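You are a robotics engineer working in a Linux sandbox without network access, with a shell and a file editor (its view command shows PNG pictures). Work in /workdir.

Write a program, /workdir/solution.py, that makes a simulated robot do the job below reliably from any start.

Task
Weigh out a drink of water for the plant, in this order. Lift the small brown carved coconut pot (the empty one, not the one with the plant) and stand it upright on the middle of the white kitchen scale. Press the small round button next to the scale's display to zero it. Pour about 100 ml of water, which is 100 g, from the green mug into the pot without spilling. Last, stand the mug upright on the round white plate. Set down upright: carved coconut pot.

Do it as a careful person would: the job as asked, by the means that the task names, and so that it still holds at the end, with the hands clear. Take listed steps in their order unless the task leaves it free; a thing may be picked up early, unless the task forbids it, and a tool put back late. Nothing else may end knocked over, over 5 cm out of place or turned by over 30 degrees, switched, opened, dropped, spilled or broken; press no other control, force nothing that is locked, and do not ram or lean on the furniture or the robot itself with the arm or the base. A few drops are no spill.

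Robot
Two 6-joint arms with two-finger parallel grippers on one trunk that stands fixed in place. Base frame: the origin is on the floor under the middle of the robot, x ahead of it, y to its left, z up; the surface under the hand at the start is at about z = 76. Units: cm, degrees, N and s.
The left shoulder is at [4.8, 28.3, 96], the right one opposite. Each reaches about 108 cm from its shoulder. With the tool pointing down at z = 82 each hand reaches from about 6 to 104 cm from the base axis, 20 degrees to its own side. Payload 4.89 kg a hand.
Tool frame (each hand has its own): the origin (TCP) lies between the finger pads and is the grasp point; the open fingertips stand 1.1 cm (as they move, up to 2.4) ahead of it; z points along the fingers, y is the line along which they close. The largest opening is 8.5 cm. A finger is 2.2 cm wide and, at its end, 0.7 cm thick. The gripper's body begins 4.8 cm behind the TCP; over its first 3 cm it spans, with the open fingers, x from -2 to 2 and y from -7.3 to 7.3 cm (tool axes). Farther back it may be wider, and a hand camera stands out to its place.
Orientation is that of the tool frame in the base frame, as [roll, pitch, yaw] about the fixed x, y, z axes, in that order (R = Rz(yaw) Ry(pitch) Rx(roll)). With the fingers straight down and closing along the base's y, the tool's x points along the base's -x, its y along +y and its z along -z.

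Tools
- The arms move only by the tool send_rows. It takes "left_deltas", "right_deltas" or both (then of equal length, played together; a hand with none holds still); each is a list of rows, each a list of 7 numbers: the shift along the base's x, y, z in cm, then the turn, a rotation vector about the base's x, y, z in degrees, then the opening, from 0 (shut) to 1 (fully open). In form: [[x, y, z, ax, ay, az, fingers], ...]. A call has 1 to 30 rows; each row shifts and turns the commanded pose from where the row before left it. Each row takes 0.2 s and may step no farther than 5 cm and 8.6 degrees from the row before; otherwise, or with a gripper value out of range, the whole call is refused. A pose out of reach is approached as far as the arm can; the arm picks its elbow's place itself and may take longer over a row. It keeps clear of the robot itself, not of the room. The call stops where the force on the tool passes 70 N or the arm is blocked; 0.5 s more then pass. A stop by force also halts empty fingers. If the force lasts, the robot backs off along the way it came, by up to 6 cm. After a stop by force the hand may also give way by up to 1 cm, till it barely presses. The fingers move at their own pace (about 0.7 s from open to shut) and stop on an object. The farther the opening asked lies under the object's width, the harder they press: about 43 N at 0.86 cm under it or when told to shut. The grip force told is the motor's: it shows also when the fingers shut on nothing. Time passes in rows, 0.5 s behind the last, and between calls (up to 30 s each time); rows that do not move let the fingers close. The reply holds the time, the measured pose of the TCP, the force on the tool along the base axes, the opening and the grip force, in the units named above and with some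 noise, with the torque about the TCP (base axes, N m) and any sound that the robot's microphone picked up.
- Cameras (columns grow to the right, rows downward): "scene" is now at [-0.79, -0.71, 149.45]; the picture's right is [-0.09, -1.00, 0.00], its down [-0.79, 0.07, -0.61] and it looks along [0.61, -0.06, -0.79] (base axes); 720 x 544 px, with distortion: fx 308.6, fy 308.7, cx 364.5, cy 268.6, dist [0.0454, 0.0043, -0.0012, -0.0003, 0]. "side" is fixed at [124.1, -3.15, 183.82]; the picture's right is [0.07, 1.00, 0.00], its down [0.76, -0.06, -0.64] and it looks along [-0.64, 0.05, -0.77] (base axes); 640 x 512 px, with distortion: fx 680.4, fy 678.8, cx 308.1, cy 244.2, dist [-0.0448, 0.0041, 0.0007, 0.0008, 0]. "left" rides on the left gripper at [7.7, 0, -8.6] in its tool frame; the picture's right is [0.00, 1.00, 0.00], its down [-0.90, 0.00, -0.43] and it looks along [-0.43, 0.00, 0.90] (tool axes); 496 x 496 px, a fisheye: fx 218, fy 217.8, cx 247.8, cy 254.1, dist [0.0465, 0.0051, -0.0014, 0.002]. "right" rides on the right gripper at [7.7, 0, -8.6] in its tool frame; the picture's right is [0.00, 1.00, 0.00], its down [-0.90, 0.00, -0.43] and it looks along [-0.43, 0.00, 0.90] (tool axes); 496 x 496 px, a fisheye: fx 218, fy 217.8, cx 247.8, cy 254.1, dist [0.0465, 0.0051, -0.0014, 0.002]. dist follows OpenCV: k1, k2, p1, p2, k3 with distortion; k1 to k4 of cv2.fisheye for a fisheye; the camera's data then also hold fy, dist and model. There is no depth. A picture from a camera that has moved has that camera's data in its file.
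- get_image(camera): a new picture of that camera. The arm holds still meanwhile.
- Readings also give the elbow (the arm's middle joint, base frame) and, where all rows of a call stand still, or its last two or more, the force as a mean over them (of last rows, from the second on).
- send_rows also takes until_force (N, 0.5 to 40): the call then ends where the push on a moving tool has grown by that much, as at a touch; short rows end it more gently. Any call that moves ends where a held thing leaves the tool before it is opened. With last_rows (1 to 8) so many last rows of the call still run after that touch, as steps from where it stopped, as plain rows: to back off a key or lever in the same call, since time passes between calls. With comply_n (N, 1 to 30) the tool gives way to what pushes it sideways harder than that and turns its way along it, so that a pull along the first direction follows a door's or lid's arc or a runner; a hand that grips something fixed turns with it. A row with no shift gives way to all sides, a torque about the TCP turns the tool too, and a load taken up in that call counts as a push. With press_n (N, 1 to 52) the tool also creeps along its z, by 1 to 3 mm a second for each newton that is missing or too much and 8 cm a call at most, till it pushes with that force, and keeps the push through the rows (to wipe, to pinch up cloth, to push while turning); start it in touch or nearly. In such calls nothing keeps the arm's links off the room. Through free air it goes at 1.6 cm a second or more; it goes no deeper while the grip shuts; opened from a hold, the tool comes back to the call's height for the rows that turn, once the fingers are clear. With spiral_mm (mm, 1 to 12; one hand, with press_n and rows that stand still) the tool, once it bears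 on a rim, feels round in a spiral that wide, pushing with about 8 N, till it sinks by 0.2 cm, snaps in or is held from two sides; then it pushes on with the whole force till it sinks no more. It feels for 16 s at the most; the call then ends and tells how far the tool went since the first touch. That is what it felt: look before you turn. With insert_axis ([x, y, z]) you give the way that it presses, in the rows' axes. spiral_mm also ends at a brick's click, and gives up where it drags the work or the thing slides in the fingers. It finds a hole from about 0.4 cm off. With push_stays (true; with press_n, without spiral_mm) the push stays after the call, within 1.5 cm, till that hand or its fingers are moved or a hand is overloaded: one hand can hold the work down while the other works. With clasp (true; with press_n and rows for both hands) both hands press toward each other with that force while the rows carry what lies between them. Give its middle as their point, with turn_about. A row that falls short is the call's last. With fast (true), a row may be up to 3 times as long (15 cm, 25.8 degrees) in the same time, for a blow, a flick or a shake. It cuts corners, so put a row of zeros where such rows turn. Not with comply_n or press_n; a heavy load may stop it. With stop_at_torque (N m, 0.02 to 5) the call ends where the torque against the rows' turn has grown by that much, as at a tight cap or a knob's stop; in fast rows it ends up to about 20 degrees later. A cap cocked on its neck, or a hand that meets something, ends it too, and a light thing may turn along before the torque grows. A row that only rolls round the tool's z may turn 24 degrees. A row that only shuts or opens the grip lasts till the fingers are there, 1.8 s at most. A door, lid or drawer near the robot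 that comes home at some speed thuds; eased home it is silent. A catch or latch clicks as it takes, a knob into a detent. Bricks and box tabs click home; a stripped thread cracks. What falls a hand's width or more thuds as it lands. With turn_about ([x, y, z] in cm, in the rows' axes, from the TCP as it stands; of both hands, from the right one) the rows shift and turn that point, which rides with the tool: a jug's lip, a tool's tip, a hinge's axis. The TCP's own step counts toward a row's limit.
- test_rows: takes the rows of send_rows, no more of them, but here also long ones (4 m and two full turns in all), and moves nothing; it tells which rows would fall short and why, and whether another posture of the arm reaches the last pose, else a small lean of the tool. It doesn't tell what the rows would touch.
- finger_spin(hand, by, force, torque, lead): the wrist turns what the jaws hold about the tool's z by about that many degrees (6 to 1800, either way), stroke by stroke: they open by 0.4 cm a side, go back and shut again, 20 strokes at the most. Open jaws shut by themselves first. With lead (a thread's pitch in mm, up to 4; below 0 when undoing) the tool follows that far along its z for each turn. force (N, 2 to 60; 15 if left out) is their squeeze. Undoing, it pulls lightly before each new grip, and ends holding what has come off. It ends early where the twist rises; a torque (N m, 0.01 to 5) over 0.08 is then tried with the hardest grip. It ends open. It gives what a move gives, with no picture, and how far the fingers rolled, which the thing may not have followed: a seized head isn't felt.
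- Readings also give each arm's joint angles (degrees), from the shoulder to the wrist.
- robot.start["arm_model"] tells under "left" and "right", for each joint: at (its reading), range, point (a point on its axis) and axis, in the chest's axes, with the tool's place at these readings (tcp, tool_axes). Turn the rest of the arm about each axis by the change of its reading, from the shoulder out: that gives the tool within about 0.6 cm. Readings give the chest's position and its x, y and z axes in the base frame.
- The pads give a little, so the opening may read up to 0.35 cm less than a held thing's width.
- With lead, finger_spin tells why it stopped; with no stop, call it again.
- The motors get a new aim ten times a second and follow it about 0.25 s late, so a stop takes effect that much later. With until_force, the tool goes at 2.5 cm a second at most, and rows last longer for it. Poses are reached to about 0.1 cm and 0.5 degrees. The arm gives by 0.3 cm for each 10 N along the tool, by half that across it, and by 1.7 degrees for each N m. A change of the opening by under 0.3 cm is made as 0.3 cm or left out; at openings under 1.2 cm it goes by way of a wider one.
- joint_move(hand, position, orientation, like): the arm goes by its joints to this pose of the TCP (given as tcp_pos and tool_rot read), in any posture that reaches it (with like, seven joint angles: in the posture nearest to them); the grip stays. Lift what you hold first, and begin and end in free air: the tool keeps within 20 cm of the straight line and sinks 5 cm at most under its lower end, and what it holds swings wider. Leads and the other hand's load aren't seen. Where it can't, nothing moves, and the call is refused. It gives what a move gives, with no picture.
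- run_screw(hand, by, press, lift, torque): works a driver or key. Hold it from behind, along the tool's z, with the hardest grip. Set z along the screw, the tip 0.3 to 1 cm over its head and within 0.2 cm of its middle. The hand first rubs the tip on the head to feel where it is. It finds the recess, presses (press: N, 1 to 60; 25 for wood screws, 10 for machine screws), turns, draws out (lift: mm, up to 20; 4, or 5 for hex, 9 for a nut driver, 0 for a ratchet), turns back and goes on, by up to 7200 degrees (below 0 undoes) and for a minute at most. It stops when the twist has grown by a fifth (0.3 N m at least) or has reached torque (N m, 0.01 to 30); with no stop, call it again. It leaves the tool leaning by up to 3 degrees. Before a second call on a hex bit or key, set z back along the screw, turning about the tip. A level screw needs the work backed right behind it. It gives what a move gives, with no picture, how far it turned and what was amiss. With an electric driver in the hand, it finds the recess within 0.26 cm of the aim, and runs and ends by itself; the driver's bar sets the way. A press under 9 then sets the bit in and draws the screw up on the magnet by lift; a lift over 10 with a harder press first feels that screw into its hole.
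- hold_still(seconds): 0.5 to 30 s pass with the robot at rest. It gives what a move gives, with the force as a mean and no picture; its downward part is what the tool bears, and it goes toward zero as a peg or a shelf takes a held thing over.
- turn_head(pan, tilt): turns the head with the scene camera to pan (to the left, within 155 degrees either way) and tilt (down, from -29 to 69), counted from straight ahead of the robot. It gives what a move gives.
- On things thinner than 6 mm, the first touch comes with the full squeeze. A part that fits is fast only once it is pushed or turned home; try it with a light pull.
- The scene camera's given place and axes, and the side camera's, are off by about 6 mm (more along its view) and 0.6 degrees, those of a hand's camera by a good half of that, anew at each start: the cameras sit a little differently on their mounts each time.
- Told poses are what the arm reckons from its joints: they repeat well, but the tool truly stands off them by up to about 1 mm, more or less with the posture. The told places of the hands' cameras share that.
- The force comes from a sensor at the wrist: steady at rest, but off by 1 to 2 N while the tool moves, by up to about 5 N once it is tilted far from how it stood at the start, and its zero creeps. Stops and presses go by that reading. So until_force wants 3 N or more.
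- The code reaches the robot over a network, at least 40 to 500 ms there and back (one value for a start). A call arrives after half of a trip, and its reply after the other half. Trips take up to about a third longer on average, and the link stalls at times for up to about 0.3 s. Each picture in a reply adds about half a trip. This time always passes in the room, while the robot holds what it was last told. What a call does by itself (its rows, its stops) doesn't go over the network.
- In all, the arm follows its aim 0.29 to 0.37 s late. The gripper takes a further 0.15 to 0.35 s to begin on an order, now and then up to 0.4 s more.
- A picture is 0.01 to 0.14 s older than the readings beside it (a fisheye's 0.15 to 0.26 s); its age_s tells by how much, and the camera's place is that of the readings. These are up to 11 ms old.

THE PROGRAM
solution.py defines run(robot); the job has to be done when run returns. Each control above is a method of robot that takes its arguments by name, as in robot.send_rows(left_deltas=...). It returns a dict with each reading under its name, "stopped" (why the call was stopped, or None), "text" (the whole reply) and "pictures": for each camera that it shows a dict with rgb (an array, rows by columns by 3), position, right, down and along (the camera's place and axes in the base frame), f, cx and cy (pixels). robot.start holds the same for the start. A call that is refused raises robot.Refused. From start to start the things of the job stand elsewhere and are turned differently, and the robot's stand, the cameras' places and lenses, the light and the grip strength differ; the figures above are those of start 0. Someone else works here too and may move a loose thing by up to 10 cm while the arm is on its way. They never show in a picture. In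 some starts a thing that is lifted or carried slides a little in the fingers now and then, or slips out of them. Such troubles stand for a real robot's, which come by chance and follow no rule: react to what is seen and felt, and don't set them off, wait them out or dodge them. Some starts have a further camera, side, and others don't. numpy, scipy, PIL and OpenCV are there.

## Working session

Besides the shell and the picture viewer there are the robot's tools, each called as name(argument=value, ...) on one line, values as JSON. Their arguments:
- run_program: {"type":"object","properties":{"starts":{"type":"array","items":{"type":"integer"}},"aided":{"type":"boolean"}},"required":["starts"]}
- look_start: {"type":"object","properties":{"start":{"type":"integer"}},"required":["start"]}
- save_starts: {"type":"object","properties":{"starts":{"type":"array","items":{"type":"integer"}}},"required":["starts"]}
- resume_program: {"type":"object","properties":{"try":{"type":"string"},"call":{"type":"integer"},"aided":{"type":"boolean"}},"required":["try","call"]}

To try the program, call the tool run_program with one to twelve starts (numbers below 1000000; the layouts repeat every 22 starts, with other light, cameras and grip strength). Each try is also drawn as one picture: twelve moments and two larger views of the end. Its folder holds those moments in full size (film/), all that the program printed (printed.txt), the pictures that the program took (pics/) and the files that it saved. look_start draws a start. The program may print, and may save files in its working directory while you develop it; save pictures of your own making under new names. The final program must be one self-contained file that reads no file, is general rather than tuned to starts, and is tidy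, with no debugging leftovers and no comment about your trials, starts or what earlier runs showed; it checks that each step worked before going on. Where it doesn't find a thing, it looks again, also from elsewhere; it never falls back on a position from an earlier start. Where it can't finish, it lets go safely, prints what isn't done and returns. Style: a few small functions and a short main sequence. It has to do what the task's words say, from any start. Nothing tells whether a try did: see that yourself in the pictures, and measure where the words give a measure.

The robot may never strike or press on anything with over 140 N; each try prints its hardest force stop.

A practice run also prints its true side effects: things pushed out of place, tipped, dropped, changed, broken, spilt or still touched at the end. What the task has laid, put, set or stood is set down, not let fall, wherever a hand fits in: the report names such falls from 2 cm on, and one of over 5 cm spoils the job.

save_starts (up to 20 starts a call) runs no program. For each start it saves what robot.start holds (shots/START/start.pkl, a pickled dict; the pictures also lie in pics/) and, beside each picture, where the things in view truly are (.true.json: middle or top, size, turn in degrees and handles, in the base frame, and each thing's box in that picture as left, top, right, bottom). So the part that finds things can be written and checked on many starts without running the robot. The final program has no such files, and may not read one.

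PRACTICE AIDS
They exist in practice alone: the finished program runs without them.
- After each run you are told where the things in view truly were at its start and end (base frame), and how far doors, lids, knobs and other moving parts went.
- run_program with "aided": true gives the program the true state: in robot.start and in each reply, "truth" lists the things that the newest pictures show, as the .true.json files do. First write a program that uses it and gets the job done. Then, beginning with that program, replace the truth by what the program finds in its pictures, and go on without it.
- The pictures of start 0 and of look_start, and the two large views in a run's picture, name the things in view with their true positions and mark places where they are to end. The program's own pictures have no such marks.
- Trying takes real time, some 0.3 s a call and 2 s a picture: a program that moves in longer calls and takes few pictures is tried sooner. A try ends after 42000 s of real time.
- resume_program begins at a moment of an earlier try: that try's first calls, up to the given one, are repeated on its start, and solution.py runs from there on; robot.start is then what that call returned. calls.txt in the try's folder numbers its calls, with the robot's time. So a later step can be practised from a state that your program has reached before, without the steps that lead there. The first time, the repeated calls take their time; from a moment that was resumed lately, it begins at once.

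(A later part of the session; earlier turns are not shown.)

View /tmp/o.png

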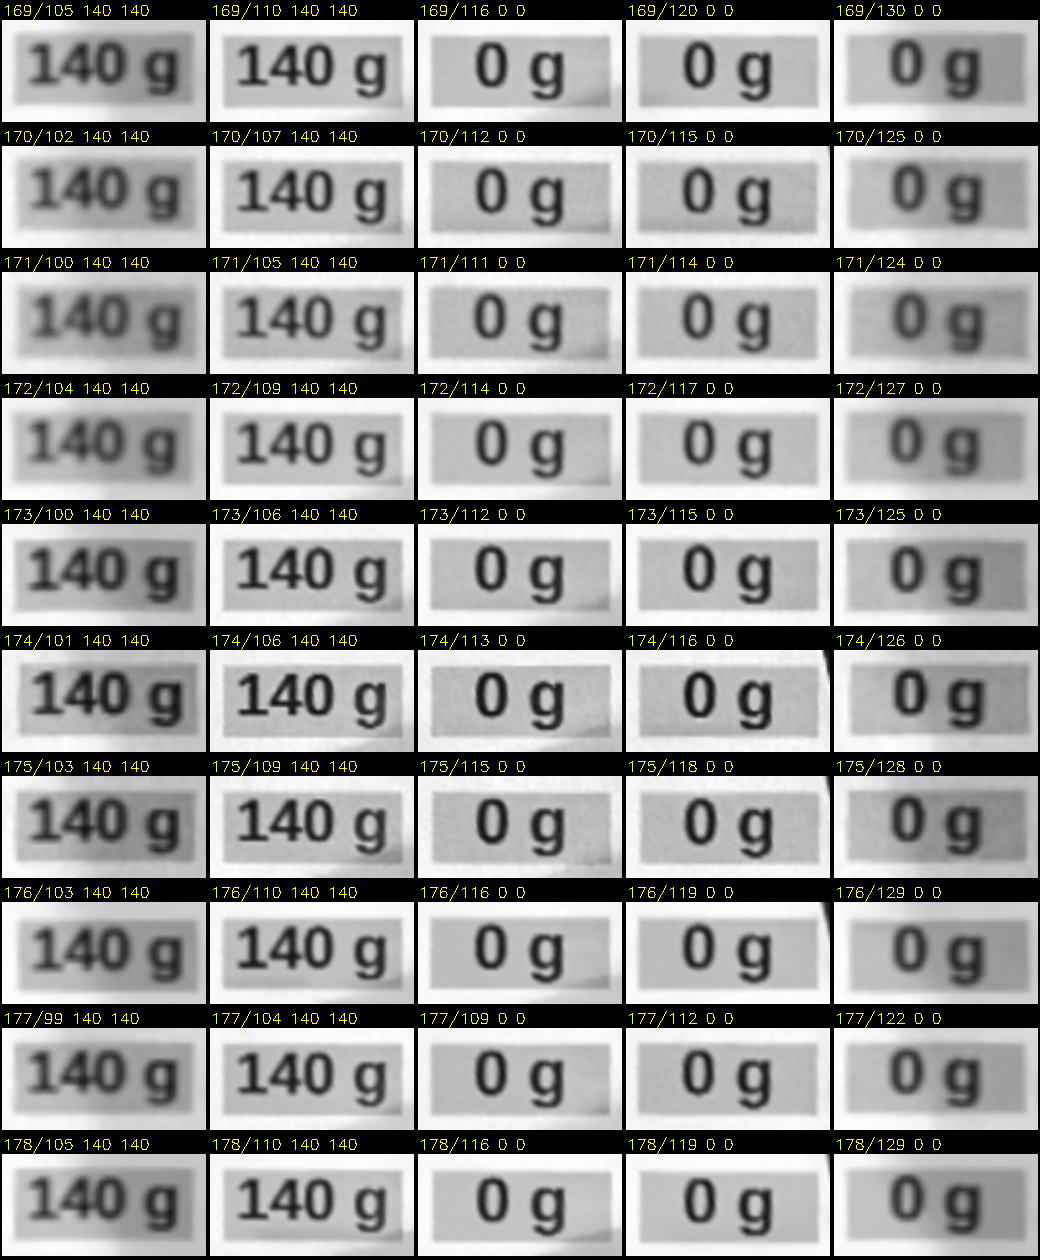

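```bash
cd /workdir && diff solution.py dev/core.py; cp dev/core.py solution.py && python3 -m py_compile solution.py && wc -l solution.py && cat solution.py
```

```text
285a286,290
> def ink_in(image):
>     """The thin dark marks in an image of the display."""
>     return cv2.morphologyEx(image, cv2.MORPH_BLACKHAT, np.ones((19, 19), np.uint8))
> 
> 
290c295
<     ink = np.zeros((200, 472), np.uint8)
---
>     sheet = np.full((200, 472), 255, np.uint8)
294,295c299,300
<         cv2.polylines(ink, [np.int32(4 * line + 0.5)], False, 255, round(20 * size))
<     return cv2.GaussianBlur(cv2.resize(np.float32(ink), (118, 50), interpolation=cv2.INTER_AREA), (0, 0), 1.5)
---
>         cv2.polylines(sheet, [np.int32(4 * line + 0.5)], False, 0, round(20 * size))
>     return ink_in(cv2.GaussianBlur(cv2.resize(np.float32(sheet), (118, 50), interpolation=cv2.INTER_AREA), (0, 0), 2.1))
302c307
<     ink = cv2.morphologyEx(view.sample(np.exp(view.light), grid), cv2.MORPH_BLACKHAT, np.ones((15, 15), np.uint8))
---
>     ink = ink_in(view.sample(np.exp(view.light), grid))
751 solution.py
"""Weigh 100 g of water from the green mug into the coconut pot on the kitchen scale.

Lengths are in cm and angles in degrees. A pose is [x, y, z, heading, lean, roll]: the hand's camera side
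faces the heading, and the fingers point down, leaning toward the heading and rolled to its left.
"""
from contextlib import suppress

import cv2
import numpy as np
from scipy.optimize import least_squares
from scipy.spatial.transform import Rotation

UP = np.array([0.0, 0.0, 1.0])
TABLE_Z = 76.0
POT_HEIGHT, MOUTH_RADIUS = 11.8, 2.43
MUG_HEIGHT, MUG_BORE = 8.5, 3.45
PLATE_RADIUS, PLATE_HEIGHT, PLATE_FLOOR = 8.55, 2.0, 0.9
SCALE_HEIGHT = 1.8
PAN, DISPLAY, BUTTON = (1.8, 0.0), (-8.6, 0.0), (-8.6, -5.5)  # from the scale's middle, x away from its user
PARKED = {"left": [46, 40, 116, 180, 0, 0], "right": [46, -46, 116, 180, 0, 0]}
WRIST_STOP = {"left": -35, "right": 35}  # the heading that a hand can't turn through
LOOKOUTS = [("scene", -5, 55), ("scene", 15, 48), ("scene", -25, 62), ("left",), ("right",)]  # camera, pan and tilt
NEAR = 6  # how far from its guessed place a close look finds a thing
CLEARANCE = 1.4  # under a carried thing, over the scale and the plate
WANTED, NEAR_ENOUGH = 100, 8  # grams
DRY_TILT, FIRST_TILT, LAST_TILT = 30, 60, 80  # of the mug: nothing runs yet, a part of the drink runs, it is empty
LIP_HEIGHTS = [30, 48, 60, 80], [8.5, 3.1, 2.1, 1.0]  # over the pot, by tilt: as low as the mug's wall safely clears it
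GRAMS_PER_DEGREE = 4.85  # what the mug gives up for more tilt


class Failed(Exception):
    """A step can't be finished."""


class NotThere(Failed):
    """A thing isn't where it was thought to be."""


class PotAstray(Exception):
    """The pot doesn't stand on the middle of the scale, or no longer does."""


class Job:
    """What has been seen and done so far."""
    scale = plate = None  # where they were last seen
    wet = False  # whether the pouring has begun
    tilt = 0  # the farthest that the mug has surely been tipped
    grams = 0  # what the scale last showed


def toward(degrees):
    """The level unit vector(s) with this heading."""
    a = np.radians(degrees)
    return np.stack([np.cos(a), np.sin(a), 0 * a], -1)


def heading_of(vector):
    return np.degrees(np.arctan2(vector[1], vector[0]))


def apart(a, b):
    """Distance over the table."""
    return np.hypot(a[0] - b[0], a[1] - b[1])


def orientation(heading, lean, roll):
    return Rotation.from_euler("ZYX", [heading, -lean, 180 + roll], degrees=True)


def ramp(x, zero, one):
    return np.clip((x - zero) / (one - zero), 0, 1)


# ---------------------------------------------------------------- seeing

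class View:
    """A picture with its camera. Colours are taken relative to the table's, which cancels the light."""

    def __init__(self, picture, mount=np.zeros(6)):
        self.picture = picture
        self.remount(mount)
        red, green, blue = np.log(picture["rgb"].astype(np.float32) + 8).transpose(2, 0, 1)
        light = (red + green + blue) / 3
        x, y = np.meshgrid(np.arange(30.0, 80), np.arange(-40.0, 30))
        table = np.dstack([x, y, 0 * x + TABLE_Z])
        lit = self.sample(light, table) > np.log(50)
        wood = lit & (self.sample(red - blue, table) > np.median(self.sample(red - blue, table)[lit]) - 0.15)
        self.green, self.blue, self.light = (
            c - np.median(self.sample(c, table)[wood]) for c in (green - red, blue - green, light))

    def remount(self, mount):
        """Correct the told camera by a shift and a turn in its own axes."""
        axes = np.array([self.picture[k] for k in ("right", "down", "along")], float)
        self.place = self.picture["position"] + mount[:3] @ axes
        self.axes = Rotation.from_rotvec(mount[3:], degrees=True).as_matrix() @ axes
        return self

    def project(self, points):
        x, y, z = np.moveaxis((points - self.place) @ self.axes.T, -1, 0)
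        lens, k = self.picture, self.picture["dist"]
        if lens["model"] == "fisheye":
            r = np.hypot(x, y) + 1e-9
            t = np.arctan2(r, z)
            s = t * np.polyval([k[3], k[2], k[1], k[0], 1], t * t) / r
            u, v = x * s, y * s
        else:
            x, y = x / np.maximum(z, 1), y / np.maximum(z, 1)
            r2 = x * x + y * y
            s = np.polyval([k[4], k[1], k[0], 1], r2)
            u = x * s + 2 * k[2] * x * y + k[3] * (r2 + 2 * x * x)
            v = y * s + 2 * k[3] * x * y + k[2] * (r2 + 2 * y * y)
        return np.stack([lens["cx"] + lens["f"] * u, lens["cy"] + lens["fy"] * v], -1)

    def sample(self, image, grid):
        """The image's values at a 2-D grid of points in the room."""
        return cv2.remap(image, self.project(grid).astype(np.float32), None, cv2.INTER_LINEAR)

    def shade(self, name):
        """For each pixel, how well it fits the named colour, from 0 to 1."""
        if name.startswith("not "):
            return 1 - self.shade(name[4:])
        g, b, light = self.green, self.blue, self.light
        neutral = ramp(b, 0.08, 0.18) * ramp(b, 0.55, 0.4) * ramp(abs(g - 0.15), 0.2, 0.1)
        return {"white": neutral * ramp(light, -0.45, -0.25),
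                "grey": neutral * ramp(light, -1.6, -1.2) * ramp(light, 0.2, 0.05),
                "blank": ramp(light, -1.3, -0.1) * ramp(g - b, 0.02, -0.12),
                "brown": ramp(g, -0.12, -0.25),
                "dim": ramp(light, -0.2, -0.8),
                "dark": ramp(light, -1.0, -1.6),
                "green": ramp(g, 0.08, 0.2) * ramp(g - b, 0.05, 0.2) * ramp(g - b, 1.0, 0.7) * ramp(b, 0.25, 0.15),
                "leaf": ramp(g, 0.2, 0.35) * ramp(b, -0.3, -0.5)}[name]


def disc(inner, outer, at=(0, 0)):
    return lambda u, v: abs(np.hypot(u - at[0], v - at[1]) - (inner + outer) / 2) <= (outer - inner) / 2


def box(half_depth, half_width, at=(0, 0)):
    return lambda u, v: (abs(u - at[0]) <= half_depth) & (abs(v - at[1]) <= half_width)


def round_scale(u, v):
    return box(13.5, 11)(u, v) & ~box(11.9, 9.4)(u, v)


LOOKS = {  # the least score that counts, and the parts of each thing: colour, height and shape
    "pot": (0.5, [("dark", 12.6, disc(0, 2)), ("not dark", 12.6, disc(3, 4)), ("not leaf", 12.6, disc(0, 5)),
                  ("brown", 7.6, disc(0, 4.5))]),
    "plant": (0.1, [("leaf", 14, disc(0, 5)), ("brown", 5, disc(0, 6))]),
    "mug": (0.15, [("grey", 8.5, disc(0, 3)), ("not grey", 8.5, disc(4, 5)), ("green", 1, disc(0, 3.5))]),
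    "plate": (0.7, [("white", 2, disc(0, 8)), ("not white", 2, disc(9.5, 11))]),
    "scale": (0.12, [("white", 1.8, box(10.5, 8)), ("not white", 1.8, round_scale),
                     ("not blank", 1.8, box(1, 2.6, DISPLAY)), ("white", 1.8, box(0.6, 7, (-6, 0))),
                     ("dim", 1.8, disc(0, 0.8, BUTTON)), ("white", 1.8, disc(1.3, 2, BUTTON))]),
}


def spot(view, name):
    """Search the whole table for a thing by its coloured parts. Gives [x, y, z of its top, yaw] or None."""
    best, parts = LOOKS[name]
    y, x = np.meshgrid(np.arange(-62, 54, 0.5), np.arange(16, 96, 0.5))
    v, u = np.meshgrid(*[np.arange(-15, 15.1, 0.5)] * 2)
    maps = [view.sample(view.shade(shade), np.dstack([x, y, 0 * x + TABLE_Z + height])) for shade, height, _ in parts]
    found = None
    for yaw in range(-180, 180, 4) if name == "scale" else [0]:
        c, s, _ = toward(yaw)
        masks = [np.float32(shape(c * u + s * v, c * v - s * u)) for _, _, shape in parts]
        score = np.prod([cv2.filter2D(m, -1, mask / mask.sum()) for m, mask in zip(maps, masks)], 0)
        i = np.unravel_index(score.argmax(), score.shape)
        if score[i] > best:
            best, found = score[i], np.array([x[i], y[i], TABLE_Z + parts[0][1], yaw])
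    return found


def circle(centre, radius, heading=0.0, tilt=0.0, span=180):
    """Points on a circle tipped toward the heading, up to span each side of it, and their outward directions."""
    outward = Rotation.from_euler("ZY", [heading, tilt], degrees=True).apply(toward(np.arange(-span, span, 4)))
    return centre + radius * outward, outward


def fit(view, image, outline, guess, spread, step):
    """Lay outline(values) on the edge at which the image rises outward by at least step.

    The values begin with x and y; spread is how far each may be from its guess.
    Gives the values and the share of the outline that lies on such an edge.
    """
    image = cv2.GaussianBlur(image, (0, 0), 0.7)
    points, outward = outline(np.array(guess, float))
    pixel = np.median(np.linalg.norm(points - view.place, axis=1)) / view.picture["f"]
    grid = np.arange(-spread[0], spread[0] + 0.01, 0.15)
    shifts = np.array([[[x, y, 0]] for x in grid for y in grid])
    outside, inside = (view.sample(image, shifts + (points + side * outward)[::2]) for side in (0.2, -0.15))
    shift = shifts[np.clip(outside - inside, -step, 3 * step).mean(1).argmax(), 0, :2]
    values = guess + np.pad(shift, (0, len(guess) - 2))
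    for width in (0.5, 0.35, 0.25, 0.2):
        points, outward = outline(values)
        along = np.arange(-width - 1.5 * pixel, width + 1.5 * pixel, pixel / 4)
        profile = view.sample(image, points[:, None] + along[:, None] * outward[:, None])
        rise = profile[:, 12:] - profile[:, :-12]
        clear = rise.max(1) > step
        edge = points + along[6 + rise.argmax(1), None] * outward
        at, tangent = view.project(edge), np.roll(view.project(points), 1, 0) - np.roll(view.project(points), -1, 0)
        normal = tangent[:, ::-1] * (1, -1) / np.linalg.norm(tangent, axis=1)[:, None]

        def misses(trial):
            return clear * ((view.project(outline(trial)[0]) - at) * normal).sum(1)

        for _ in range(3):
            weight = 1 / np.hypot(1, misses(values) * pixel / (0.2 * width))
            values = least_squares(lambda t: np.r_[weight * misses(t), 2 * (t - guess) / spread], values, max_nfev=3).x
    return values, np.mean(clear & (abs(misses(values)) < 1.2))


def see_mouth(view, guess):
    """The middle of the pot's mouth, or None if it isn't near the guess."""
    mouth, share = fit(view, view.light, lambda c: circle(c, MOUTH_RADIUS), guess[:3], [NEAR, NEAR, 1], 0.25)
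    return mouth if share > 0.55 else None


def see_plate(view, guess):
    """The middle of the plate's rim, by the half that a held mug leaves in sight, or None."""
    ahead = heading_of(-view.axes[1])
    rim, share = fit(view, -view.green - view.blue, lambda c: circle(c, PLATE_RADIUS, ahead, span=84),
                     guess[:3], [NEAR, NEAR, 0.03], 0.15)
    return rim if share > 0.6 else None


def see_mug(view, guess):
    """The middle of the standing mug's rim and the heading of its handle, or None if it isn't near the guess."""
    rim, share = fit(view, view.green - view.blue, lambda c: circle(c, MUG_BORE), guess[:3], [NEAR, NEAR, 1], 0.12)
    spokes = rim - 1.3 * UP + toward(np.arange(360))[:, None] * np.arange(4.6, 6.3, 0.2)[:, None]
    score = view.sample(view.shade("green"), spokes).mean(1)
    score = sum(np.roll(score, k) for k in range(-3, 4)) / 7
    return np.r_[rim, score.argmax()] if share > 0.55 else None


def see_held_mug(view, guess, heading):
    """The middle of the held mug's rim and its tilt toward the heading, or None."""
    for sunk, swung in [(0, 0), (0, 15), (0, -15), (1.7, 0), (1.7, 15), (3, 0)]:
        rim, share = fit(view, view.green - view.blue, lambda c: circle(c[:3], MUG_BORE, heading, c[3]),
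                         guess - [0, 0, sunk, swung], [1.5, 1.5, 1.5, 10], 0.12)
        if share > 0.55:
            return rim
    return None


def on_scale(scale, offset):
    """A point on the top of the scale, which is given as [x, y, z of its top, yaw]."""
    return scale[:3] + offset[0] * toward(scale[3]) + offset[1] * toward(scale[3] + 90)


def panel_outline(scale):
    """The edges of the scale's button and display."""
    points, outward = circle(on_scale(scale, BUTTON), 0.87)
    for side, away, length in [(0, 1.17, 2.7), (90, 2.97, 0.9), (180, 1.17, 2.7), (270, 2.97, 0.9)]:
        out, along = toward(scale[3] + side), toward(scale[3] + side + 90)
        edge = on_scale(scale, DISPLAY) + away * out + np.arange(-length, length, 0.12)[:, None] * along
        points, outward = np.r_[points, edge], np.r_[outward, 0 * edge + out]
    return points, outward


def see_scale(view, guess):
    """The scale, by its display and button, or None if they aren't near the guess."""
    whiteness = ramp(view.light, -1.3, -0.1) * (view.blue - view.green + 0.2)
    scale, share = fit(view, whiteness, panel_outline, guess, [NEAR, NEAR, 0.5, 8], 0.045)
    return scale if share > 0.55 else None


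SEE = {"pot": see_mouth, "plate": see_plate, "mug": see_mug, "scale": see_scale}

STROKES = {  # the display's characters as pen strokes: x, y pairs in half millimetres
    "0": "11 26 7 24 4 18 4 9 7 3 11 2 15 3 18 10 18 19 15 24 11 26",
    "1": "5 22 12 26 12 2 5 2 19 2",
    "2": "5 22 7 24 11 26 16 24 18 20 15 14 7 8 4 3 19 2",
    "3": "4 22 9 26 14 25 18 21 15 14 10 14 15 13 19 7 15 2 6 3 4 5",
    "4": "16 2 16 25 13 25 2 8 20 8",
    "5": "17 25 6 26 5 15 12 16 17 14 19 7 17 4 12 2 7 3 4 5",
    "6": "17 23 14 26 7 24 4 16 5 6 10 2 17 4 19 11 15 15 11 15 4 12",
    "7": "4 26 19 25 12 14 8 2",
    "8": "9 14 5 19 5 24 11 26 17 24 18 18 5 11 5 5 11 2 18 5 19 9 14 15",
    "9": "5 4 9 2 15 3 19 10 17 22 12 26 6 24 4 19 5 13 14 12 19 16",
    "g": "30 16 23 19 17 18 15 10 17 3 27 2 30 8 30 19 30 -2 28 -5 22 -7 17 -5",
}


def ink_in(image):
    """The thin dark marks in an image of the display."""
    return cv2.morphologyEx(image, cv2.MORPH_BLACKHAT, np.ones((19, 19), np.uint8))


def drawn_reading(grams):
    """The display's ink for this weight, at half a millimetre to a pixel."""
    text = f"{grams}g"
    size = 1.09 if grams < 100 else 1.0
    sheet = np.full((200, 472), 255, np.uint8)
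    for k, character in enumerate(text):
        x, y = np.array(STROKES[character].split(), float).reshape(-1, 2).T
        line = np.c_[59.5 + size * (x + 22.25 * (k - len(text) / 2) - 6.6), 25 + size * (7.7 - y)]
< truncated lines 321-403 >
...n its way")

    def travel(self, goal, height=TABLE_Z + 24):
        """Go to a pose by way of a height that clears what is on the table."""
        for pose in (self.pose, goal):
            self.move(np.r_[pose[:2], max(pose[2], height), pose[3:]])
        self.move(goal)

    def feel(self, goal, force):
        """Creep to a pose, stopping at a touch. Gives the way that was left."""
        count = min(30, 2 + int(np.linalg.norm((goal - self.pose)[:3]) / 0.25))
        self.follow(np.linspace(self.pose, goal, count)[1:], until_force=force)
        return np.linalg.norm((goal - self.pose)[:3])

    def look(self):
        self.reply = self.robot.hold_still(seconds=0.5)
        return View(self.robot.get_image(camera=self.name)["pictures"][self.name], self.mount)

    def open(self, width):
        self.width, self.origin, self.obstacle = width, None, None
        self.follow([self.pose] * 3)

    def take(self, thinnest, thickest, obstacle):
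        """Shut the fingers on a thing that is to be carried round the obstacle."""
        self.origin, self.obstacle = self.pose, obstacle
        self.follow([self.pose] * 3)
        if not thinnest < self.reading("gripper_width") < thickest:
            self.open(self.width)
            raise Failed(f"the {self.name} hand missed its grip")

    def put_down(self, gap):
        """Lower the held thing until it bears on what lies about gap under it, let go and back off."""
        goal = raised(self.pose, -gap - 1.2)
        if self.feel(goal, 3.5) > 1.8:
            self.feel(goal, 6)
        self.open(self.width)
        self.move(backed(self.pose, 6))

    def holds(self):
        """Whether what was taken is still between the fingers, once they have had time to shut on nothing."""
        if self.origin is None:
            return False
        self.follow([self.pose] * 3)
        return self.reading("gripper_width") > 0.3

    def withdraw(self):
        """Stand a thing that is still held back where it was taken, and park."""
        if self.holds() and apart(self.pose, self.origin) > 1:
            with suppress(Failed):
                self.travel(raised(self.origin, 6), self.origin[2] + 6)
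        if self.holds():
            self.put_down(self.pose[2] - self.origin[2])
        self.open(self.width)
        with suppress(Failed):
            self.move(backed(self.pose, 5))
        self.travel(PARKED[self.name])


def persist(step, hand, job):
    """Do a step with one hand, beginning afresh if it fails. The hand ends empty and parked."""
    for _ in range(9):
        try:
            return step(hand, job)
        except (Failed, hand.robot.Refused) as failure:
            reason = str(failure)
        finally:
            hand.withdraw()
    raise Failed(reason)


def find(hand, name):
    """Look for a thing from one lookout after the other. After each miss of the hand's, another comes first."""
    first = hand.misses % len(LOOKOUTS)
    for camera, *head in LOOKOUTS[first:] + LOOKOUTS[:first]:
        if head:
            hand.robot.turn_head(pan=head[0], tilt=head[1])
        found = spot(View(hand.robot.get_image(camera=camera)["pictures"][camera]), name)
        if found is not None:
            return found
    raise Failed(f"the {name} can't be found standing on the table")


def settle_over(hand, name, thing, viewpoint):
    """Move to the thing's viewpoint and look, until it is seen where it was thought to be."""
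    for _ in range(4):
        hand.move(viewpoint(thing))
        thing, before = SEE[name](hand.look(), thing), thing
        if thing is None:
            break
        if apart(thing, before) < 0.8:
            hand.move(viewpoint(thing))
            return thing
    hand.misses += 1
    raise NotThere(f"the {name} can't be made out from near by")


def carry_to(hand, name, thing, viewpoint):
    """Settle over a thing with a load in the hand. If the thing has been moved, go back and find it anew."""
    start = hand.pose
    for _ in range(2):
        with suppress(NotThere):
            return settle_over(hand, name, thing, viewpoint)
        hand.move(start)
        thing = find(hand, name)
    return settle_over(hand, name, thing, viewpoint)


def weigh(hand, scale):
    """What the scale shows, once two looks from different places agree."""
    start, readings = hand.pose, []
    for x, z in [(0, 0), (-2, 0), (-4, 2), (0, 3), (-6, 0), (-3, 5)]:
        hand.move(start + np.r_[x * toward(scale[3]) + z * UP, 0, 0, 0])
        readings.append(read_display(hand.look(), scale))
        if readings[-1] is not None and readings[-1] in readings[:-1]:
            hand.move(start)
            return readings[-1]
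    raise Failed("the scale's display can't be read")


def calibrate(hand, job):
    """Find how the hand's camera sits on its mount, by seeing the scale's panel from five sides."""
    def marks(scale):
        return np.array([on_scale(scale, BUTTON), on_scale(scale, (DISPLAY[0], 2))])

    def misses(values):
        pixels = [view.remount(values[:6]).project(marks(values[6:])) - at for view, at in sightings]
        return np.r_[np.ravel(pixels), 0.5 * values[:6]]

    scale, sightings = find(hand, "scale"), []
    for x, y, z, *angles in [(3, 0, 22, 180, 0, 0), (3, 2, 11, 230, 30, 0), (7, -3, 11, 230, -15, 0),
                             (1, -6, 11, 135, -15, 0), (2, -3, 11, 150, 8, 0)]:
        (hand.move if sightings else hand.travel)(np.r_[on_scale(scale, DISPLAY) + [x, y, z], angles])
        view = hand.look()
        scale = see_scale(view, scale)
        if scale is None:
            hand.misses += 1
            raise NotThere("the scale can't be made out from near by")
        sightings.append((view, view.project(marks(scale))))
    best = least_squares(misses, np.r_[hand.mount, scale])
    if abs(best.fun[:-6]).max() > 2:
        raise Failed("the views of the scale don't agree")
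    hand.mount, job.scale = best.x[:6], best.x[6:]


# ---------------------------------------------------------------- the pot and the scale

def pot_pose(mouth, heading, roll):
    """The pose in which the fingers pinch the pot's sloping wall."""
    return backed(np.r_[mouth[:3] + 2.6 * toward(heading + 90), heading, 0, roll], 0.5)


def pick_pot(hand):
    """Take the pot by its wall, with the hand's narrow side to the plant, and lift it."""
    mouth, plant, mug = (find(hand, name) for name in ("pot", "plant", "mug"))

    def grip(mouth):
        return pot_pose(mouth, np.clip(heading_of(mouth[:2] - plant[:2]), -135, -60) % 360, 36)

    if apart(mouth, plant) < 9:
        raise Failed("the pot can't be told from the plant's")
    hand.open(1.9)
    hand.travel(raised(backed(grip(mouth), 4.5), 6))
    for height in (6, 0):
        mouth = settle_over(hand, "pot", mouth, lambda m: raised(backed(grip(m), 4.5), height))
    if hand.feel(grip(mouth), 4) > 0.8:
        raise Failed("the fingers didn't get over the pot's wall")
    hand.take(0.3, 1.3, mug)
    hand.move(pot_pose(np.r_[mouth[:2], TABLE_Z + SCALE_HEIGHT + CLEARANCE + POT_HEIGHT], hand.pose[3], 40))


def mouth_on(scale):
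    """Where the mouth of the pot is when it stands on the middle of the scale."""
    return on_scale(scale, PAN) + POT_HEIGHT * UP


def see_pot_on(hand, scale, slack=2.0):
    """See that the pot stands on the middle of the scale. Gives its mouth."""
    mouth = see_mouth(hand.look(), mouth_on(scale))
    if mouth is None or apart(mouth, mouth_on(scale)) > slack:
        raise PotAstray
    return mouth


def stand_pot_on_scale(hand, job):
    def over(scale):
        return pot_pose(mouth_on(scale) + CLEARANCE * UP, 290, 40)

    pick_pot(hand)
    job.scale = carry_to(hand, "scale", job.scale, over)
    hand.put_down(CLEARANCE)
    see_pot_on(hand, job.scale, slack=1.2)


def check_pot(hand, job):
    """Look from above whether the pot still stands where it was put."""
    hand.travel(np.r_[mouth_on(job.scale) + 5 * toward(job.scale[3]) + 11 * UP, hand.wound(job.scale[3] + 180), 0, 0])
    see_pot_on(hand, job.scale)


def zero_scale(hand, job):
    """Press the button with the shut fingers, and see the display go to nought."""
    def over(scale):
        return np.r_[on_scale(scale, BUTTON) + 5 * UP, hand.wound(scale[3] + 180), 0, 0]

    hand.open(0)
    check_pot(hand, job)
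    hand.move(raised(over(job.scale), 12))
    if hand.feel(over(job.scale), 4) > 0.5:
        raise Failed("the way down to the button isn't free")
    job.scale = settle_over(hand, "scale", job.scale, over)
    hand.feel(raised(over(job.scale), -3.2), 5)
    hand.move(over(job.scale))
    if weigh(hand, job.scale) > 1:
        raise Failed("the scale didn't go to zero")


# ---------------------------------------------------------------- the mug

def mug_grip(hand, mug):
    """The pose that takes the mug across its body from above, with the handle behind the fingers."""
    headings = [hand.wound(mug[3] + 180 + turn) for turn in range(-38, 39, 4)]
    for heading in sorted(headings, key=lambda h: (h < 70, abs(h - 180))):
        grip = np.r_[mug[:3] - 2.7 * UP, heading, 25, 0]
        if hand.reaches([backed(grip, 13), grip]):
            return grip
    raise Failed("the mug is out of reach")


def mug_pose(hand, rim, heading, tilt=0.0):
    """The pose that puts the middle of the held mug's rim at this place, tipped toward the heading."""
    offset, lean = hand.hold
    return np.r_[rim - orientation(heading, lean - tilt, 0).apply(offset), hand.wound(heading), lean - tilt, 0]


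def carried_at(place):
    """Where the mug's rim is when it is carried low over this place."""
    return np.r_[place[:2], TABLE_Z + PLATE_HEIGHT + CLEARANCE + MUG_HEIGHT]


def see_hold(hand):
    """See how the mug lies in the fingers now, as it may have slid. Gives the angle by which it has swung back."""
    view, pose, (offset, lean) = hand.look(), hand.pose, hand.hold
    turn = orientation(*pose[3:])
    rim = see_held_mug(view, np.r_[pose[:3] + turn.apply(offset), lean - pose[4]], pose[3])
    if rim is None or hand.reading("gripper_width") < 6:
        raise Failed("the mug isn't seen between the fingers")
    hand.hold = turn.inv().apply(rim[:3] - pose[:3]), pose[4] + rim[3]
    hand.origin[4] = hand.hold[1]
    return lean - hand.hold[1]


def check_hold(hand):
    """See that the mug lies well enough in the fingers to pour from it."""
    see_hold(hand)
    if np.linalg.norm(hand.hold[0]) < 1.2 or not 9 < hand.hold[1] < 37:
        raise Failed("the mug isn't held well")


def pick_mug(hand, obstacle):
    """Take the mug and lift it."""
    def above(mug):
        return np.r_[mug[:3] + [6, 0, 12], 180, 0, 0]

    mug = find(hand, "mug")
    hand.open(8.5)
    hand.travel(above(mug))
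    mug = settle_over(hand, "mug", mug, above)
    for way in (13, 6):
        mug = settle_over(hand, "mug", mug, lambda m: backed(mug_grip(hand, m), way))
    if hand.feel(mug_grip(hand, mug), 4) > 0.5:
        raise Failed("the fingers didn't get round the mug")
    hand.take(7, 7.8, obstacle)
    hand.hold = orientation(*hand.pose[3:]).inv().apply(mug[:3] - hand.pose[:3]), hand.pose[4]
    check_hold(hand)
    hand.move(mug_pose(hand, carried_at(mug), hand.pose[3]))
    check_hold(hand)


def tip_mug(hand, job, tilt):
    """Tip the mug over the pot and back in one go: a slow or halting stream would run down its side."""
    def pose(tilt):
        sin, cos = np.sin(np.radians(tilt)), np.cos(np.radians(tilt))
        lip = mouth + np.interp(tilt, *LIP_HEIGHTS) * UP
        return mug_pose(hand, lip + 3.6 * (sin * UP - cos * toward(heading)), heading, tilt)

    check_hold(hand)
    start, heading, mouth = hand.pose, job.scale[3] + 90, see_pot_on(hand, job.scale)
    try:
        hand.move(pose(DRY_TILT))
        if abs(see_hold(hand)) > 3:  # the stream would miss its aim
            return
        see_pot_on(hand, job.scale)
        job.wet = True
        tilts = [*np.arange(tilt, DRY_TILT, -4)[::-1], *[tilt] * 4, *np.arange(tilt - 8, DRY_TILT, -8), DRY_TILT]
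        hand.follow([pose(t) for t in tilts])
        if hand.reply["stopped"]:
            raise Failed("the pouring was stopped")
    finally:
        hand.move(start)
    swung = see_hold(hand)
    job.tilt = tilt - swung if swung > 2 else tilt


def pour(hand, job):
    """Pour a part of the drink, then tip the mug as much farther as the scale says is missing."""
    def beside(away, height):
        heading = job.scale[3] + 90
        return mug_pose(hand, carried_at(mouth_on(job.scale) - away * toward(heading)) + height * UP, heading)

    for place in [(19, 0), (19, 11), (11, 11)]:  # near the pot, the mug's foot is higher than the pot
        hand.move(beside(*place))
    try:
        for _ in range(8):
            job.grams = weigh(hand, job.scale)
            if job.grams >= WANTED - NEAR_ENOUGH or job.tilt == LAST_TILT:
                break
            enough = job.tilt + (WANTED - job.grams) / GRAMS_PER_DEGREE
            tip_mug(hand, job, np.clip(enough, FIRST_TILT, LAST_TILT))
    finally:
        hand.move(beside(19, 11))


def stand_mug_on_plate(hand, job):
    def over(plate):
        return mug_pose(hand, carried_at(plate), 120)

    see_hold(hand)
    job.plate = carry_to(hand, "plate", job.plate, over)
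    see_hold(hand)
    hand.move(over(job.plate))
    hand.put_down(PLATE_HEIGHT + CLEARANCE - PLATE_FLOOR)
    mug = see_mug(hand.look(), np.r_[job.plate[:2], TABLE_Z + PLATE_FLOOR + MUG_HEIGHT])
    if mug is None or apart(mug, job.plate) > 2:
        raise Failed("the mug doesn't stand on the middle of the plate")


def pour_and_stand_mug_on_plate(hand, job):
    check_pot(hand, job)
    pick_mug(hand, mouth_on(job.scale))
    pour(hand, job)
    stand_mug_on_plate(hand, job)


# ---------------------------------------------------------------- the job

def work_through(to_do, job):
    """Do the steps in order, striking them off. A pot that was moved is stood back and, if still dry, zeroed anew."""
    steps = list(to_do)
    for _ in range(20):
        try:
            persist(*to_do[0], job)
            del to_do[0]
        except PotAstray:
            to_do[:] = [step for step in steps if step in to_do or step == steps[0] or not job.wet]
        if not to_do:
            return
    raise Failed("the pot doesn't stay on the middle of the scale")


def run(robot):
    left, right, job = Hand(robot, "left"), Hand(robot, "right"), Job()
    to_do = [(stand_pot_on_scale, left), (zero_scale, right), (pour_and_stand_mug_on_plate, right), (check_pot, right)]
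    try:
        left.travel(PARKED["left"])
        persist(calibrate, right, job)
        persist(calibrate, left, job)
        job.plate = find(right, "plate")
        work_through(to_do, job)
        print("Done:" if abs(job.grams - WANTED) <= 10 else "Not done:", f"the pot holds {job.grams} g of water.")
    except (Failed, robot.Refused) as failure:
        print(f"Not done: {', '.join(step.__name__.replace('_', ' ') for step, _ in to_do)}. Reason: {failure}.")
```

run_program(starts=[179,180,181,182,183,184,185,186,187,188])

```text
start 179: the program ran to its end; ended at 354 s after 205 calls; force stops 0; side effects: none; picture: runs/046_start179/film.png
truly, at the start (base frame, cm): carved coconut bowl middle [63.8, 15.2, 82.3], turned 180.0 degrees; kitchen scale pan top [66.8, -10.0, 77.8], turned -90.0 degrees; kitchen scale tare button middle [56.4, -15.5, 77.9], slid to -0.0 (shut 0.0, open 0.2); mug middle [42.5, -10.7, 80.3], turned -165.0 degrees; dessert plate middle [36.4, -32.1, 77.0], turned 178.0 degrees; jade plant middle [61.0, 27.5, 85.4], turned 180.0 degrees
truly, at the end (base frame, cm): carved coconut bowl middle [67.0, -9.7, 83.7], turned -175.0 degrees; kitchen scale pan top [66.8, -10.0, 77.8], turned -90.0 degrees; kitchen scale tare button middle [56.4, -15.5, 77.9], slid to -0.0 (shut 0.0, open 0.2); mug middle [37.7, -32.6, 81.1], turned -24.0 degrees; dessert plate middle [36.4, -32.1, 77.0], turned 178.0 degrees; jade plant middle [61.0, 27.5, 85.4], turned 180.0 degrees
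truly, parts that move: kitchen scale tare button slides from 0 (shut) to 2 (open) mm: -0 at the start, -0 to 1.1 on the way, -0 at the end
Done: the pot holds 102 g of water.

start 180: the program ran to its end; ended at 346 s after 208 calls; force stops 0; side effects: none; picture: runs/046_start180/film.png
truly, at the start (base frame, cm): carved coconut bowl middle [58.8, 20.2, 82.3], turned 180.0 degrees; kitchen scale pan top [61.8, -5.0, 77.8], turned -90.0 degrees; kitchen scale tare button middle [51.4, -10.5, 77.9], slid to -0.0 (shut 0.0, open 0.2); mug middle [30.0, 8.8, 80.3], turned -46.0 degrees; dessert plate middle [35.4, -34.0, 77.0], turned -88.0 degrees; jade plant middle [56.0, 32.5, 85.4], turned 180.0 degrees; glass table mat middle [65.0, 27.3, 76.2], turned 180.0 degrees; lighter middle [68.6, 28.5, 76.9], turned -138.0 degrees; kitchen scale middle [60.0, -5.0, 76.9], turned -90.0 degrees
truly, at the end (base frame, cm): carved coconut bowl middle [62.1, -4.4, 83.7], turned -177.0 degrees; kitchen scale pan top [61.8, -5.0, 77.8], turned -90.0 degrees; kitchen scale tare button middle [51.4, -10.5, 77.9], slid to -0.0 (shut 0.0, open 0.2); mug middle [35.3, -35.4, 81.1], turned -96.0 degrees; dessert plate middle [35.4, -34.0, 77.0], turned -88.0 degrees; jade plant middle [56.0, 32.5, 85.4], turned 180.0 degrees
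truly, parts that move: kitchen scale tare button slides from 0 (shut) to 2 (open) mm: -0 at the start, -0 to 1.5 on the way, -0 at the end
Done: the pot holds 99 g of water.

start 181: the program ran to its end; ended at 318 s after 201 calls; force stops 0; side effects: none; picture: runs/046_start181/film.png
truly, at the start (base frame, cm): carved coconut bowl middle [63.8, 10.2, 82.3], turned -180.0 degrees; kitchen scale pan top [66.8, -15.0, 77.8], turned -90.0 degrees; kitchen scale tare button middle [56.4, -20.5, 77.9], slid to -0.0 (shut 0.0, open 0.2); mug middle [40.6, 1.4, 80.3], turned -50.0 degrees; dessert plate middle [35.0, -26.7, 77.0], turned 35.0 degrees; jade plant middle [61.0, 22.5, 85.4], turned -180.0 degrees; glass table mat middle [70.0, 17.3, 76.2], turned -180.0 degrees; lighter middle [73.6, 18.5, 76.9], turned -138.0 degrees
truly, at the end (base frame, cm): carved coconut bowl middle [67.1, -14.9, 83.7], turned -173.0 degrees; kitchen scale pan top [66.8, -15.0, 77.8], turned -90.0 degrees; kitchen scale tare button middle [56.4, -20.5, 77.9], slid to -0.0 (shut 0.0, open 0.2); mug middle [34.9, -28.2, 81.1], turned -96.0 degrees; dessert plate middle [35.0, -26.7, 77.0], turned 35.0 degrees; jade plant middle [61.0, 22.5, 85.4], turned 180.0 degrees
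truly, parts that move: kitchen scale tare button slides from 0 (shut) to 2 (open) mm: -0 at the start, -0 to 1.2 on the way, -0 at the end
Done: the pot holds 100 g of water.

start 182: the program ran to its end; ended at 285 s after 198 calls; force stops 0; side effects: none; picture: runs/046_start182/film.png
truly, at the start (base frame, cm): carved coconut bowl middle [63.8, 10.2, 82.3], turned 180.0 degrees; kitchen scale pan top [66.8, -15.0, 77.8], turned -90.0 degrees; kitchen scale tare button middle [56.4, -20.5, 77.9], slid to -0.0 (shut 0.0, open 0.2); mug middle [40.4, -16.9, 80.3], turned 26.0 degrees; dessert plate middle [47.8, -37.6, 77.0], turned -73.0 degrees; jade plant middle [61.0, 22.5, 85.4], turned 180.0 degrees; glass table mat middle [70.0, 17.3, 76.2], turned 180.0 degrees; lighter middle [73.6, 18.5, 76.9], turned -138.0 degrees; kitchen scale middle [65.0, -15.0, 76.9], turned -90.0 degrees
truly, at the end (base frame, cm): carved coconut bowl middle [67.0, -14.8, 83.7], turned -171.0 degrees; kitchen scale pan top [66.8, -15.0, 77.8], turned -90.0 degrees; kitchen scale tare button middle [56.4, -20.5, 77.9], slid to -0.0 (shut 0.0, open 0.2); mug middle [49.0, -38.4, 81.1], turned -35.0 degrees; dessert plate middle [47.8, -37.6, 77.0], turned -73.0 degrees; jade plant middle [61.0, 22.5, 85.4], turned 180.0 degrees
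truly, parts that move: kitchen scale tare button slides from 0 (shut) to 2 (open) mm: -0 at the start, -0 to 1.3 on the way, -0 at the end
Done: the pot holds 96 g of water.

start 183: the program ran to its end; ended at 305 s after 198 calls; force stops 0; side effects: none; picture: runs/046_start183/film.png
truly, at the start (base frame, cm): carved coconut bowl middle [63.8, 15.2, 82.3], turned 180.0 degrees; kitchen scale pan top [66.8, -10.0, 77.8], turned -90.0 degrees; kitchen scale tare button middle [56.4, -15.5, 77.9], slid to -0.0 (shut 0.0, open 0.2); mug middle [31.1, 3.0, 80.3], turned -166.0 degrees; dessert plate middle [39.8, -20.8, 77.0], turned 54.0 degrees; kitchen scale middle [65.0, -10.0, 76.9], turned -90.0 degrees; jade plant middle [61.0, 27.5, 85.4], turned 180.0 degrees
truly, at the end (base frame, cm): carved coconut bowl middle [66.9, -9.8, 83.7], turned -171.0 degrees; kitchen scale pan top [66.8, -10.0, 77.8], turned -90.0 degrees; kitchen scale tare button middle [56.4, -15.5, 77.9], slid to -0.0 (shut 0.0, open 0.2); mug middle [41.2, -21.5, 81.1], turned -23.0 degrees; dessert plate middle [39.8, -20.8, 77.0], turned 54.0 degrees; jade plant middle [61.0, 27.5, 85.4], turned 180.0 degrees
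truly, parts that move: kitchen scale tare button slides from 0 (shut) to 2 (open) mm: -0 at the start, -0 to 1.5 on the way, -0 at the end
Done: the pot holds 100 g of water.

start 184: the program ran to its end; ended at 408 s after 217 calls; force stops 0; side effects: none; picture: runs/046_start184/film.png
truly, at the start (base frame, cm): carved coconut bowl middle [63.8, 15.2, 82.3], turned 180.0 degrees; kitchen scale pan top [66.8, -10.0, 77.8], turned -90.0 degrees; kitchen scale tare button middle [56.4, -15.5, 77.9], slid to -0.0 (shut 0.0, open 0.2); mug middle [44.3, 2.5, 80.3], turned 172.0 degrees; dessert plate middle [50.4, -38.8, 77.0], turned 14.0 degrees; jade plant middle [61.0, 27.5, 85.4], turned 180.0 degrees
truly, at the end (base frame, cm): carved coconut bowl middle [67.1, -9.8, 83.7], turned -169.0 degrees; kitchen scale pan top [66.8, -10.0, 77.8], turned -90.0 degrees; kitchen scale tare button middle [56.4, -15.5, 77.9], slid to -0.0 (shut 0.0, open 0.2); mug middle [51.7, -39.3, 81.1], turned -24.0 degrees; dessert plate middle [50.4, -38.8, 77.0], turned 14.0 degrees; jade plant middle [61.0, 27.5, 85.4], turned 180.0 degrees
truly, parts that move: kitchen scale tare button slides from 0 (shut) to 2 (open) mm: -0 at the start, -0 to 1.1 on the way, -0 at the end
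Done: the pot holds 98 g of water.

start 185: the program ran to its end; ended at 351 s after 234 calls; force stops 0; side effects: none; picture: runs/046_start185/film.png
truly, at the start (base frame, cm): carved coconut bowl middle [63.8, 20.2, 82.3], turned -180.0 degrees; kitchen scale pan top [66.8, -5.0, 77.8], turned -90.0 degrees; kitchen scale tare button middle [56.4, -10.5, 77.9], slid to -0.0 (shut 0.0, open 0.2); mug middle [42.8, 8.7, 80.3], turned -9.0 degrees; dessert plate middle [53.7, -24.8, 77.0], turned -177.0 degrees; jade plant middle [61.0, 32.5, 85.4], turned -180.0 degrees
truly, at the end (base frame, cm): carved coconut bowl middle [67.1, -5.3, 83.7], turned 175.0 degrees; kitchen scale pan top [66.8, -5.0, 77.8], turned -90.0 degrees; kitchen scale tare button middle [56.4, -10.5, 77.9], slid to -0.0 (shut 0.0, open 0.2); mug middle [54.5, -26.0, 81.1], turned -60.0 degrees; dessert plate middle [53.7, -24.8, 77.0], turned -177.0 degrees; jade plant middle [61.0, 32.5, 85.4], turned -180.0 degrees
truly, parts that move: kitchen scale tare button slides from 0 (shut) to 2 (open) mm: -0 at the start, -0 to 1.2 on the way, -0 at the end
Done: the pot holds 99 g of water.

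start 186: the program ran to its end; ended at 450 s after 323 calls; force stops 0; side effects: spilled 29 ml or g; something was spilt; picture: runs/046_start186/film.png
truly, at the start (base frame, cm): carved coconut bowl middle [63.8, 15.2, 82.3], turned 180.0 degrees; kitchen scale pan top [66.8, -10.0, 77.8], turned -90.0 degrees; kitchen scale tare button middle [56.4, -15.5, 77.9], slid to -0.0 (shut 0.0, open 0.2); mug middle [46.2, 4.2, 80.3], turned 95.0 degrees; dessert plate middle [54.3, -37.1, 77.0], turned -58.0 degrees; jade plant middle [61.0, 27.5, 85.4], turned 180.0 degrees; glass table mat middle [70.0, 22.3, 76.2], turned 180.0 degrees; lighter middle [73.6, 23.5, 76.9], turned -138.0 degrees
truly, at the end (base frame, cm): carved coconut bowl middle [67.0, -9.7, 83.7], turned -170.0 degrees; kitchen scale pan top [66.8, -10.0, 77.8], turned -90.0 degrees; kitchen scale tare button middle [56.4, -15.5, 77.9], slid to -0.0 (shut 0.0, open 0.2); mug middle [56.2, -42.5, 81.1], turned -56.0 degrees; dessert plate middle [55.3, -41.2, 77.0], turned -81.0 degrees; jade plant middle [61.0, 27.5, 85.4], turned 180.0 degrees
truly, parts that move: kitchen scale tare button slides from 0 (shut) to 2 (open) mm: -0 at the start, -0 to 1.3 on the way, -0 at the end
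Done: the pot holds 110 g of water.

start 187: the program ran to its end; ended at 370 s after 241 calls; force stops 0; side effects: none; picture: runs/046_start187/film.png
truly, at the start (base frame, cm): carved coconut bowl middle [63.8, 20.2, 82.3], turned 180.0 degrees; kitchen scale pan top [66.8, -5.0, 77.8], turned -90.0 degrees; kitchen scale tare button middle [56.4, -10.5, 77.9], slid to -0.0 (shut 0.0, open 0.2); mug middle [31.6, 9.7, 80.3], turned 93.0 degrees; dessert plate middle [38.0, -22.2, 77.0], turned 27.0 degrees; jade plant middle [61.0, 32.5, 85.4], turned 180.0 degrees
truly, at the end (base frame, cm): carved coconut bowl middle [67.1, -4.9, 83.7], turned -172.0 degrees; kitchen scale pan top [66.8, -5.0, 77.8], turned -90.0 degrees; kitchen scale tare button middle [56.4, -10.5, 77.9], slid to -0.0 (shut 0.0, open 0.2); mug middle [39.4, -22.7, 81.1], turned -24.0 degrees; dessert plate middle [38.0, -22.2, 77.0], turned 27.0 degrees; jade plant middle [61.0, 32.5, 85.4], turned 180.0 degrees
truly, parts that move: kitchen scale tare button slides from 0 (shut) to 2 (open) mm: -0 at the start, -0 to 1.4 on the way, -0 at the end
Done: the pot holds 96 g of water.

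start 188: the program ran to its end; ended at 371 s after 216 calls; force stops 0; side effects: none; picture: runs/046_start188/film.png
truly, at the start (base frame, cm): carved coconut bowl middle [63.8, 15.2, 82.3], turned -180.0 degrees; kitchen scale pan top [66.8, -10.0, 77.8], turned -90.0 degrees; kitchen scale tare button middle [56.4, -15.5, 77.9], slid to -0.0 (shut 0.0, open 0.2); mug middle [30.8, -3.6, 80.3], turned 177.0 degrees; dessert plate middle [54.0, -37.9, 77.0], turned 55.0 degrees; jade plant middle [61.0, 27.5, 85.4], turned -180.0 degrees; glass table mat middle [70.0, 22.3, 76.2], turned -180.0 degrees; lighter middle [73.6, 23.5, 76.9], turned -138.0 degrees
truly, at the end (base frame, cm): carved coconut bowl middle [67.0, -10.2, 83.7], turned -168.0 degrees; kitchen scale pan top [66.8, -10.0, 77.8], turned -90.0 degrees; kitchen scale tare button middle [56.4, -15.5, 77.9], slid to -0.0 (shut 0.0, open 0.2); mug middle [55.3, -38.4, 81.1], turned -24.0 degrees; dessert plate middle [54.0, -37.9, 77.0], turned 55.0 degrees; jade plant middle [61.0, 27.5, 85.4], turned -180.0 degrees
truly, parts that move: kitchen scale tare button slides from 0 (shut) to 2 (open) mm: -0 at the start, -0 to 1.5 on the way, -0 at the end
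Done: the pot holds 101 g of water.
```

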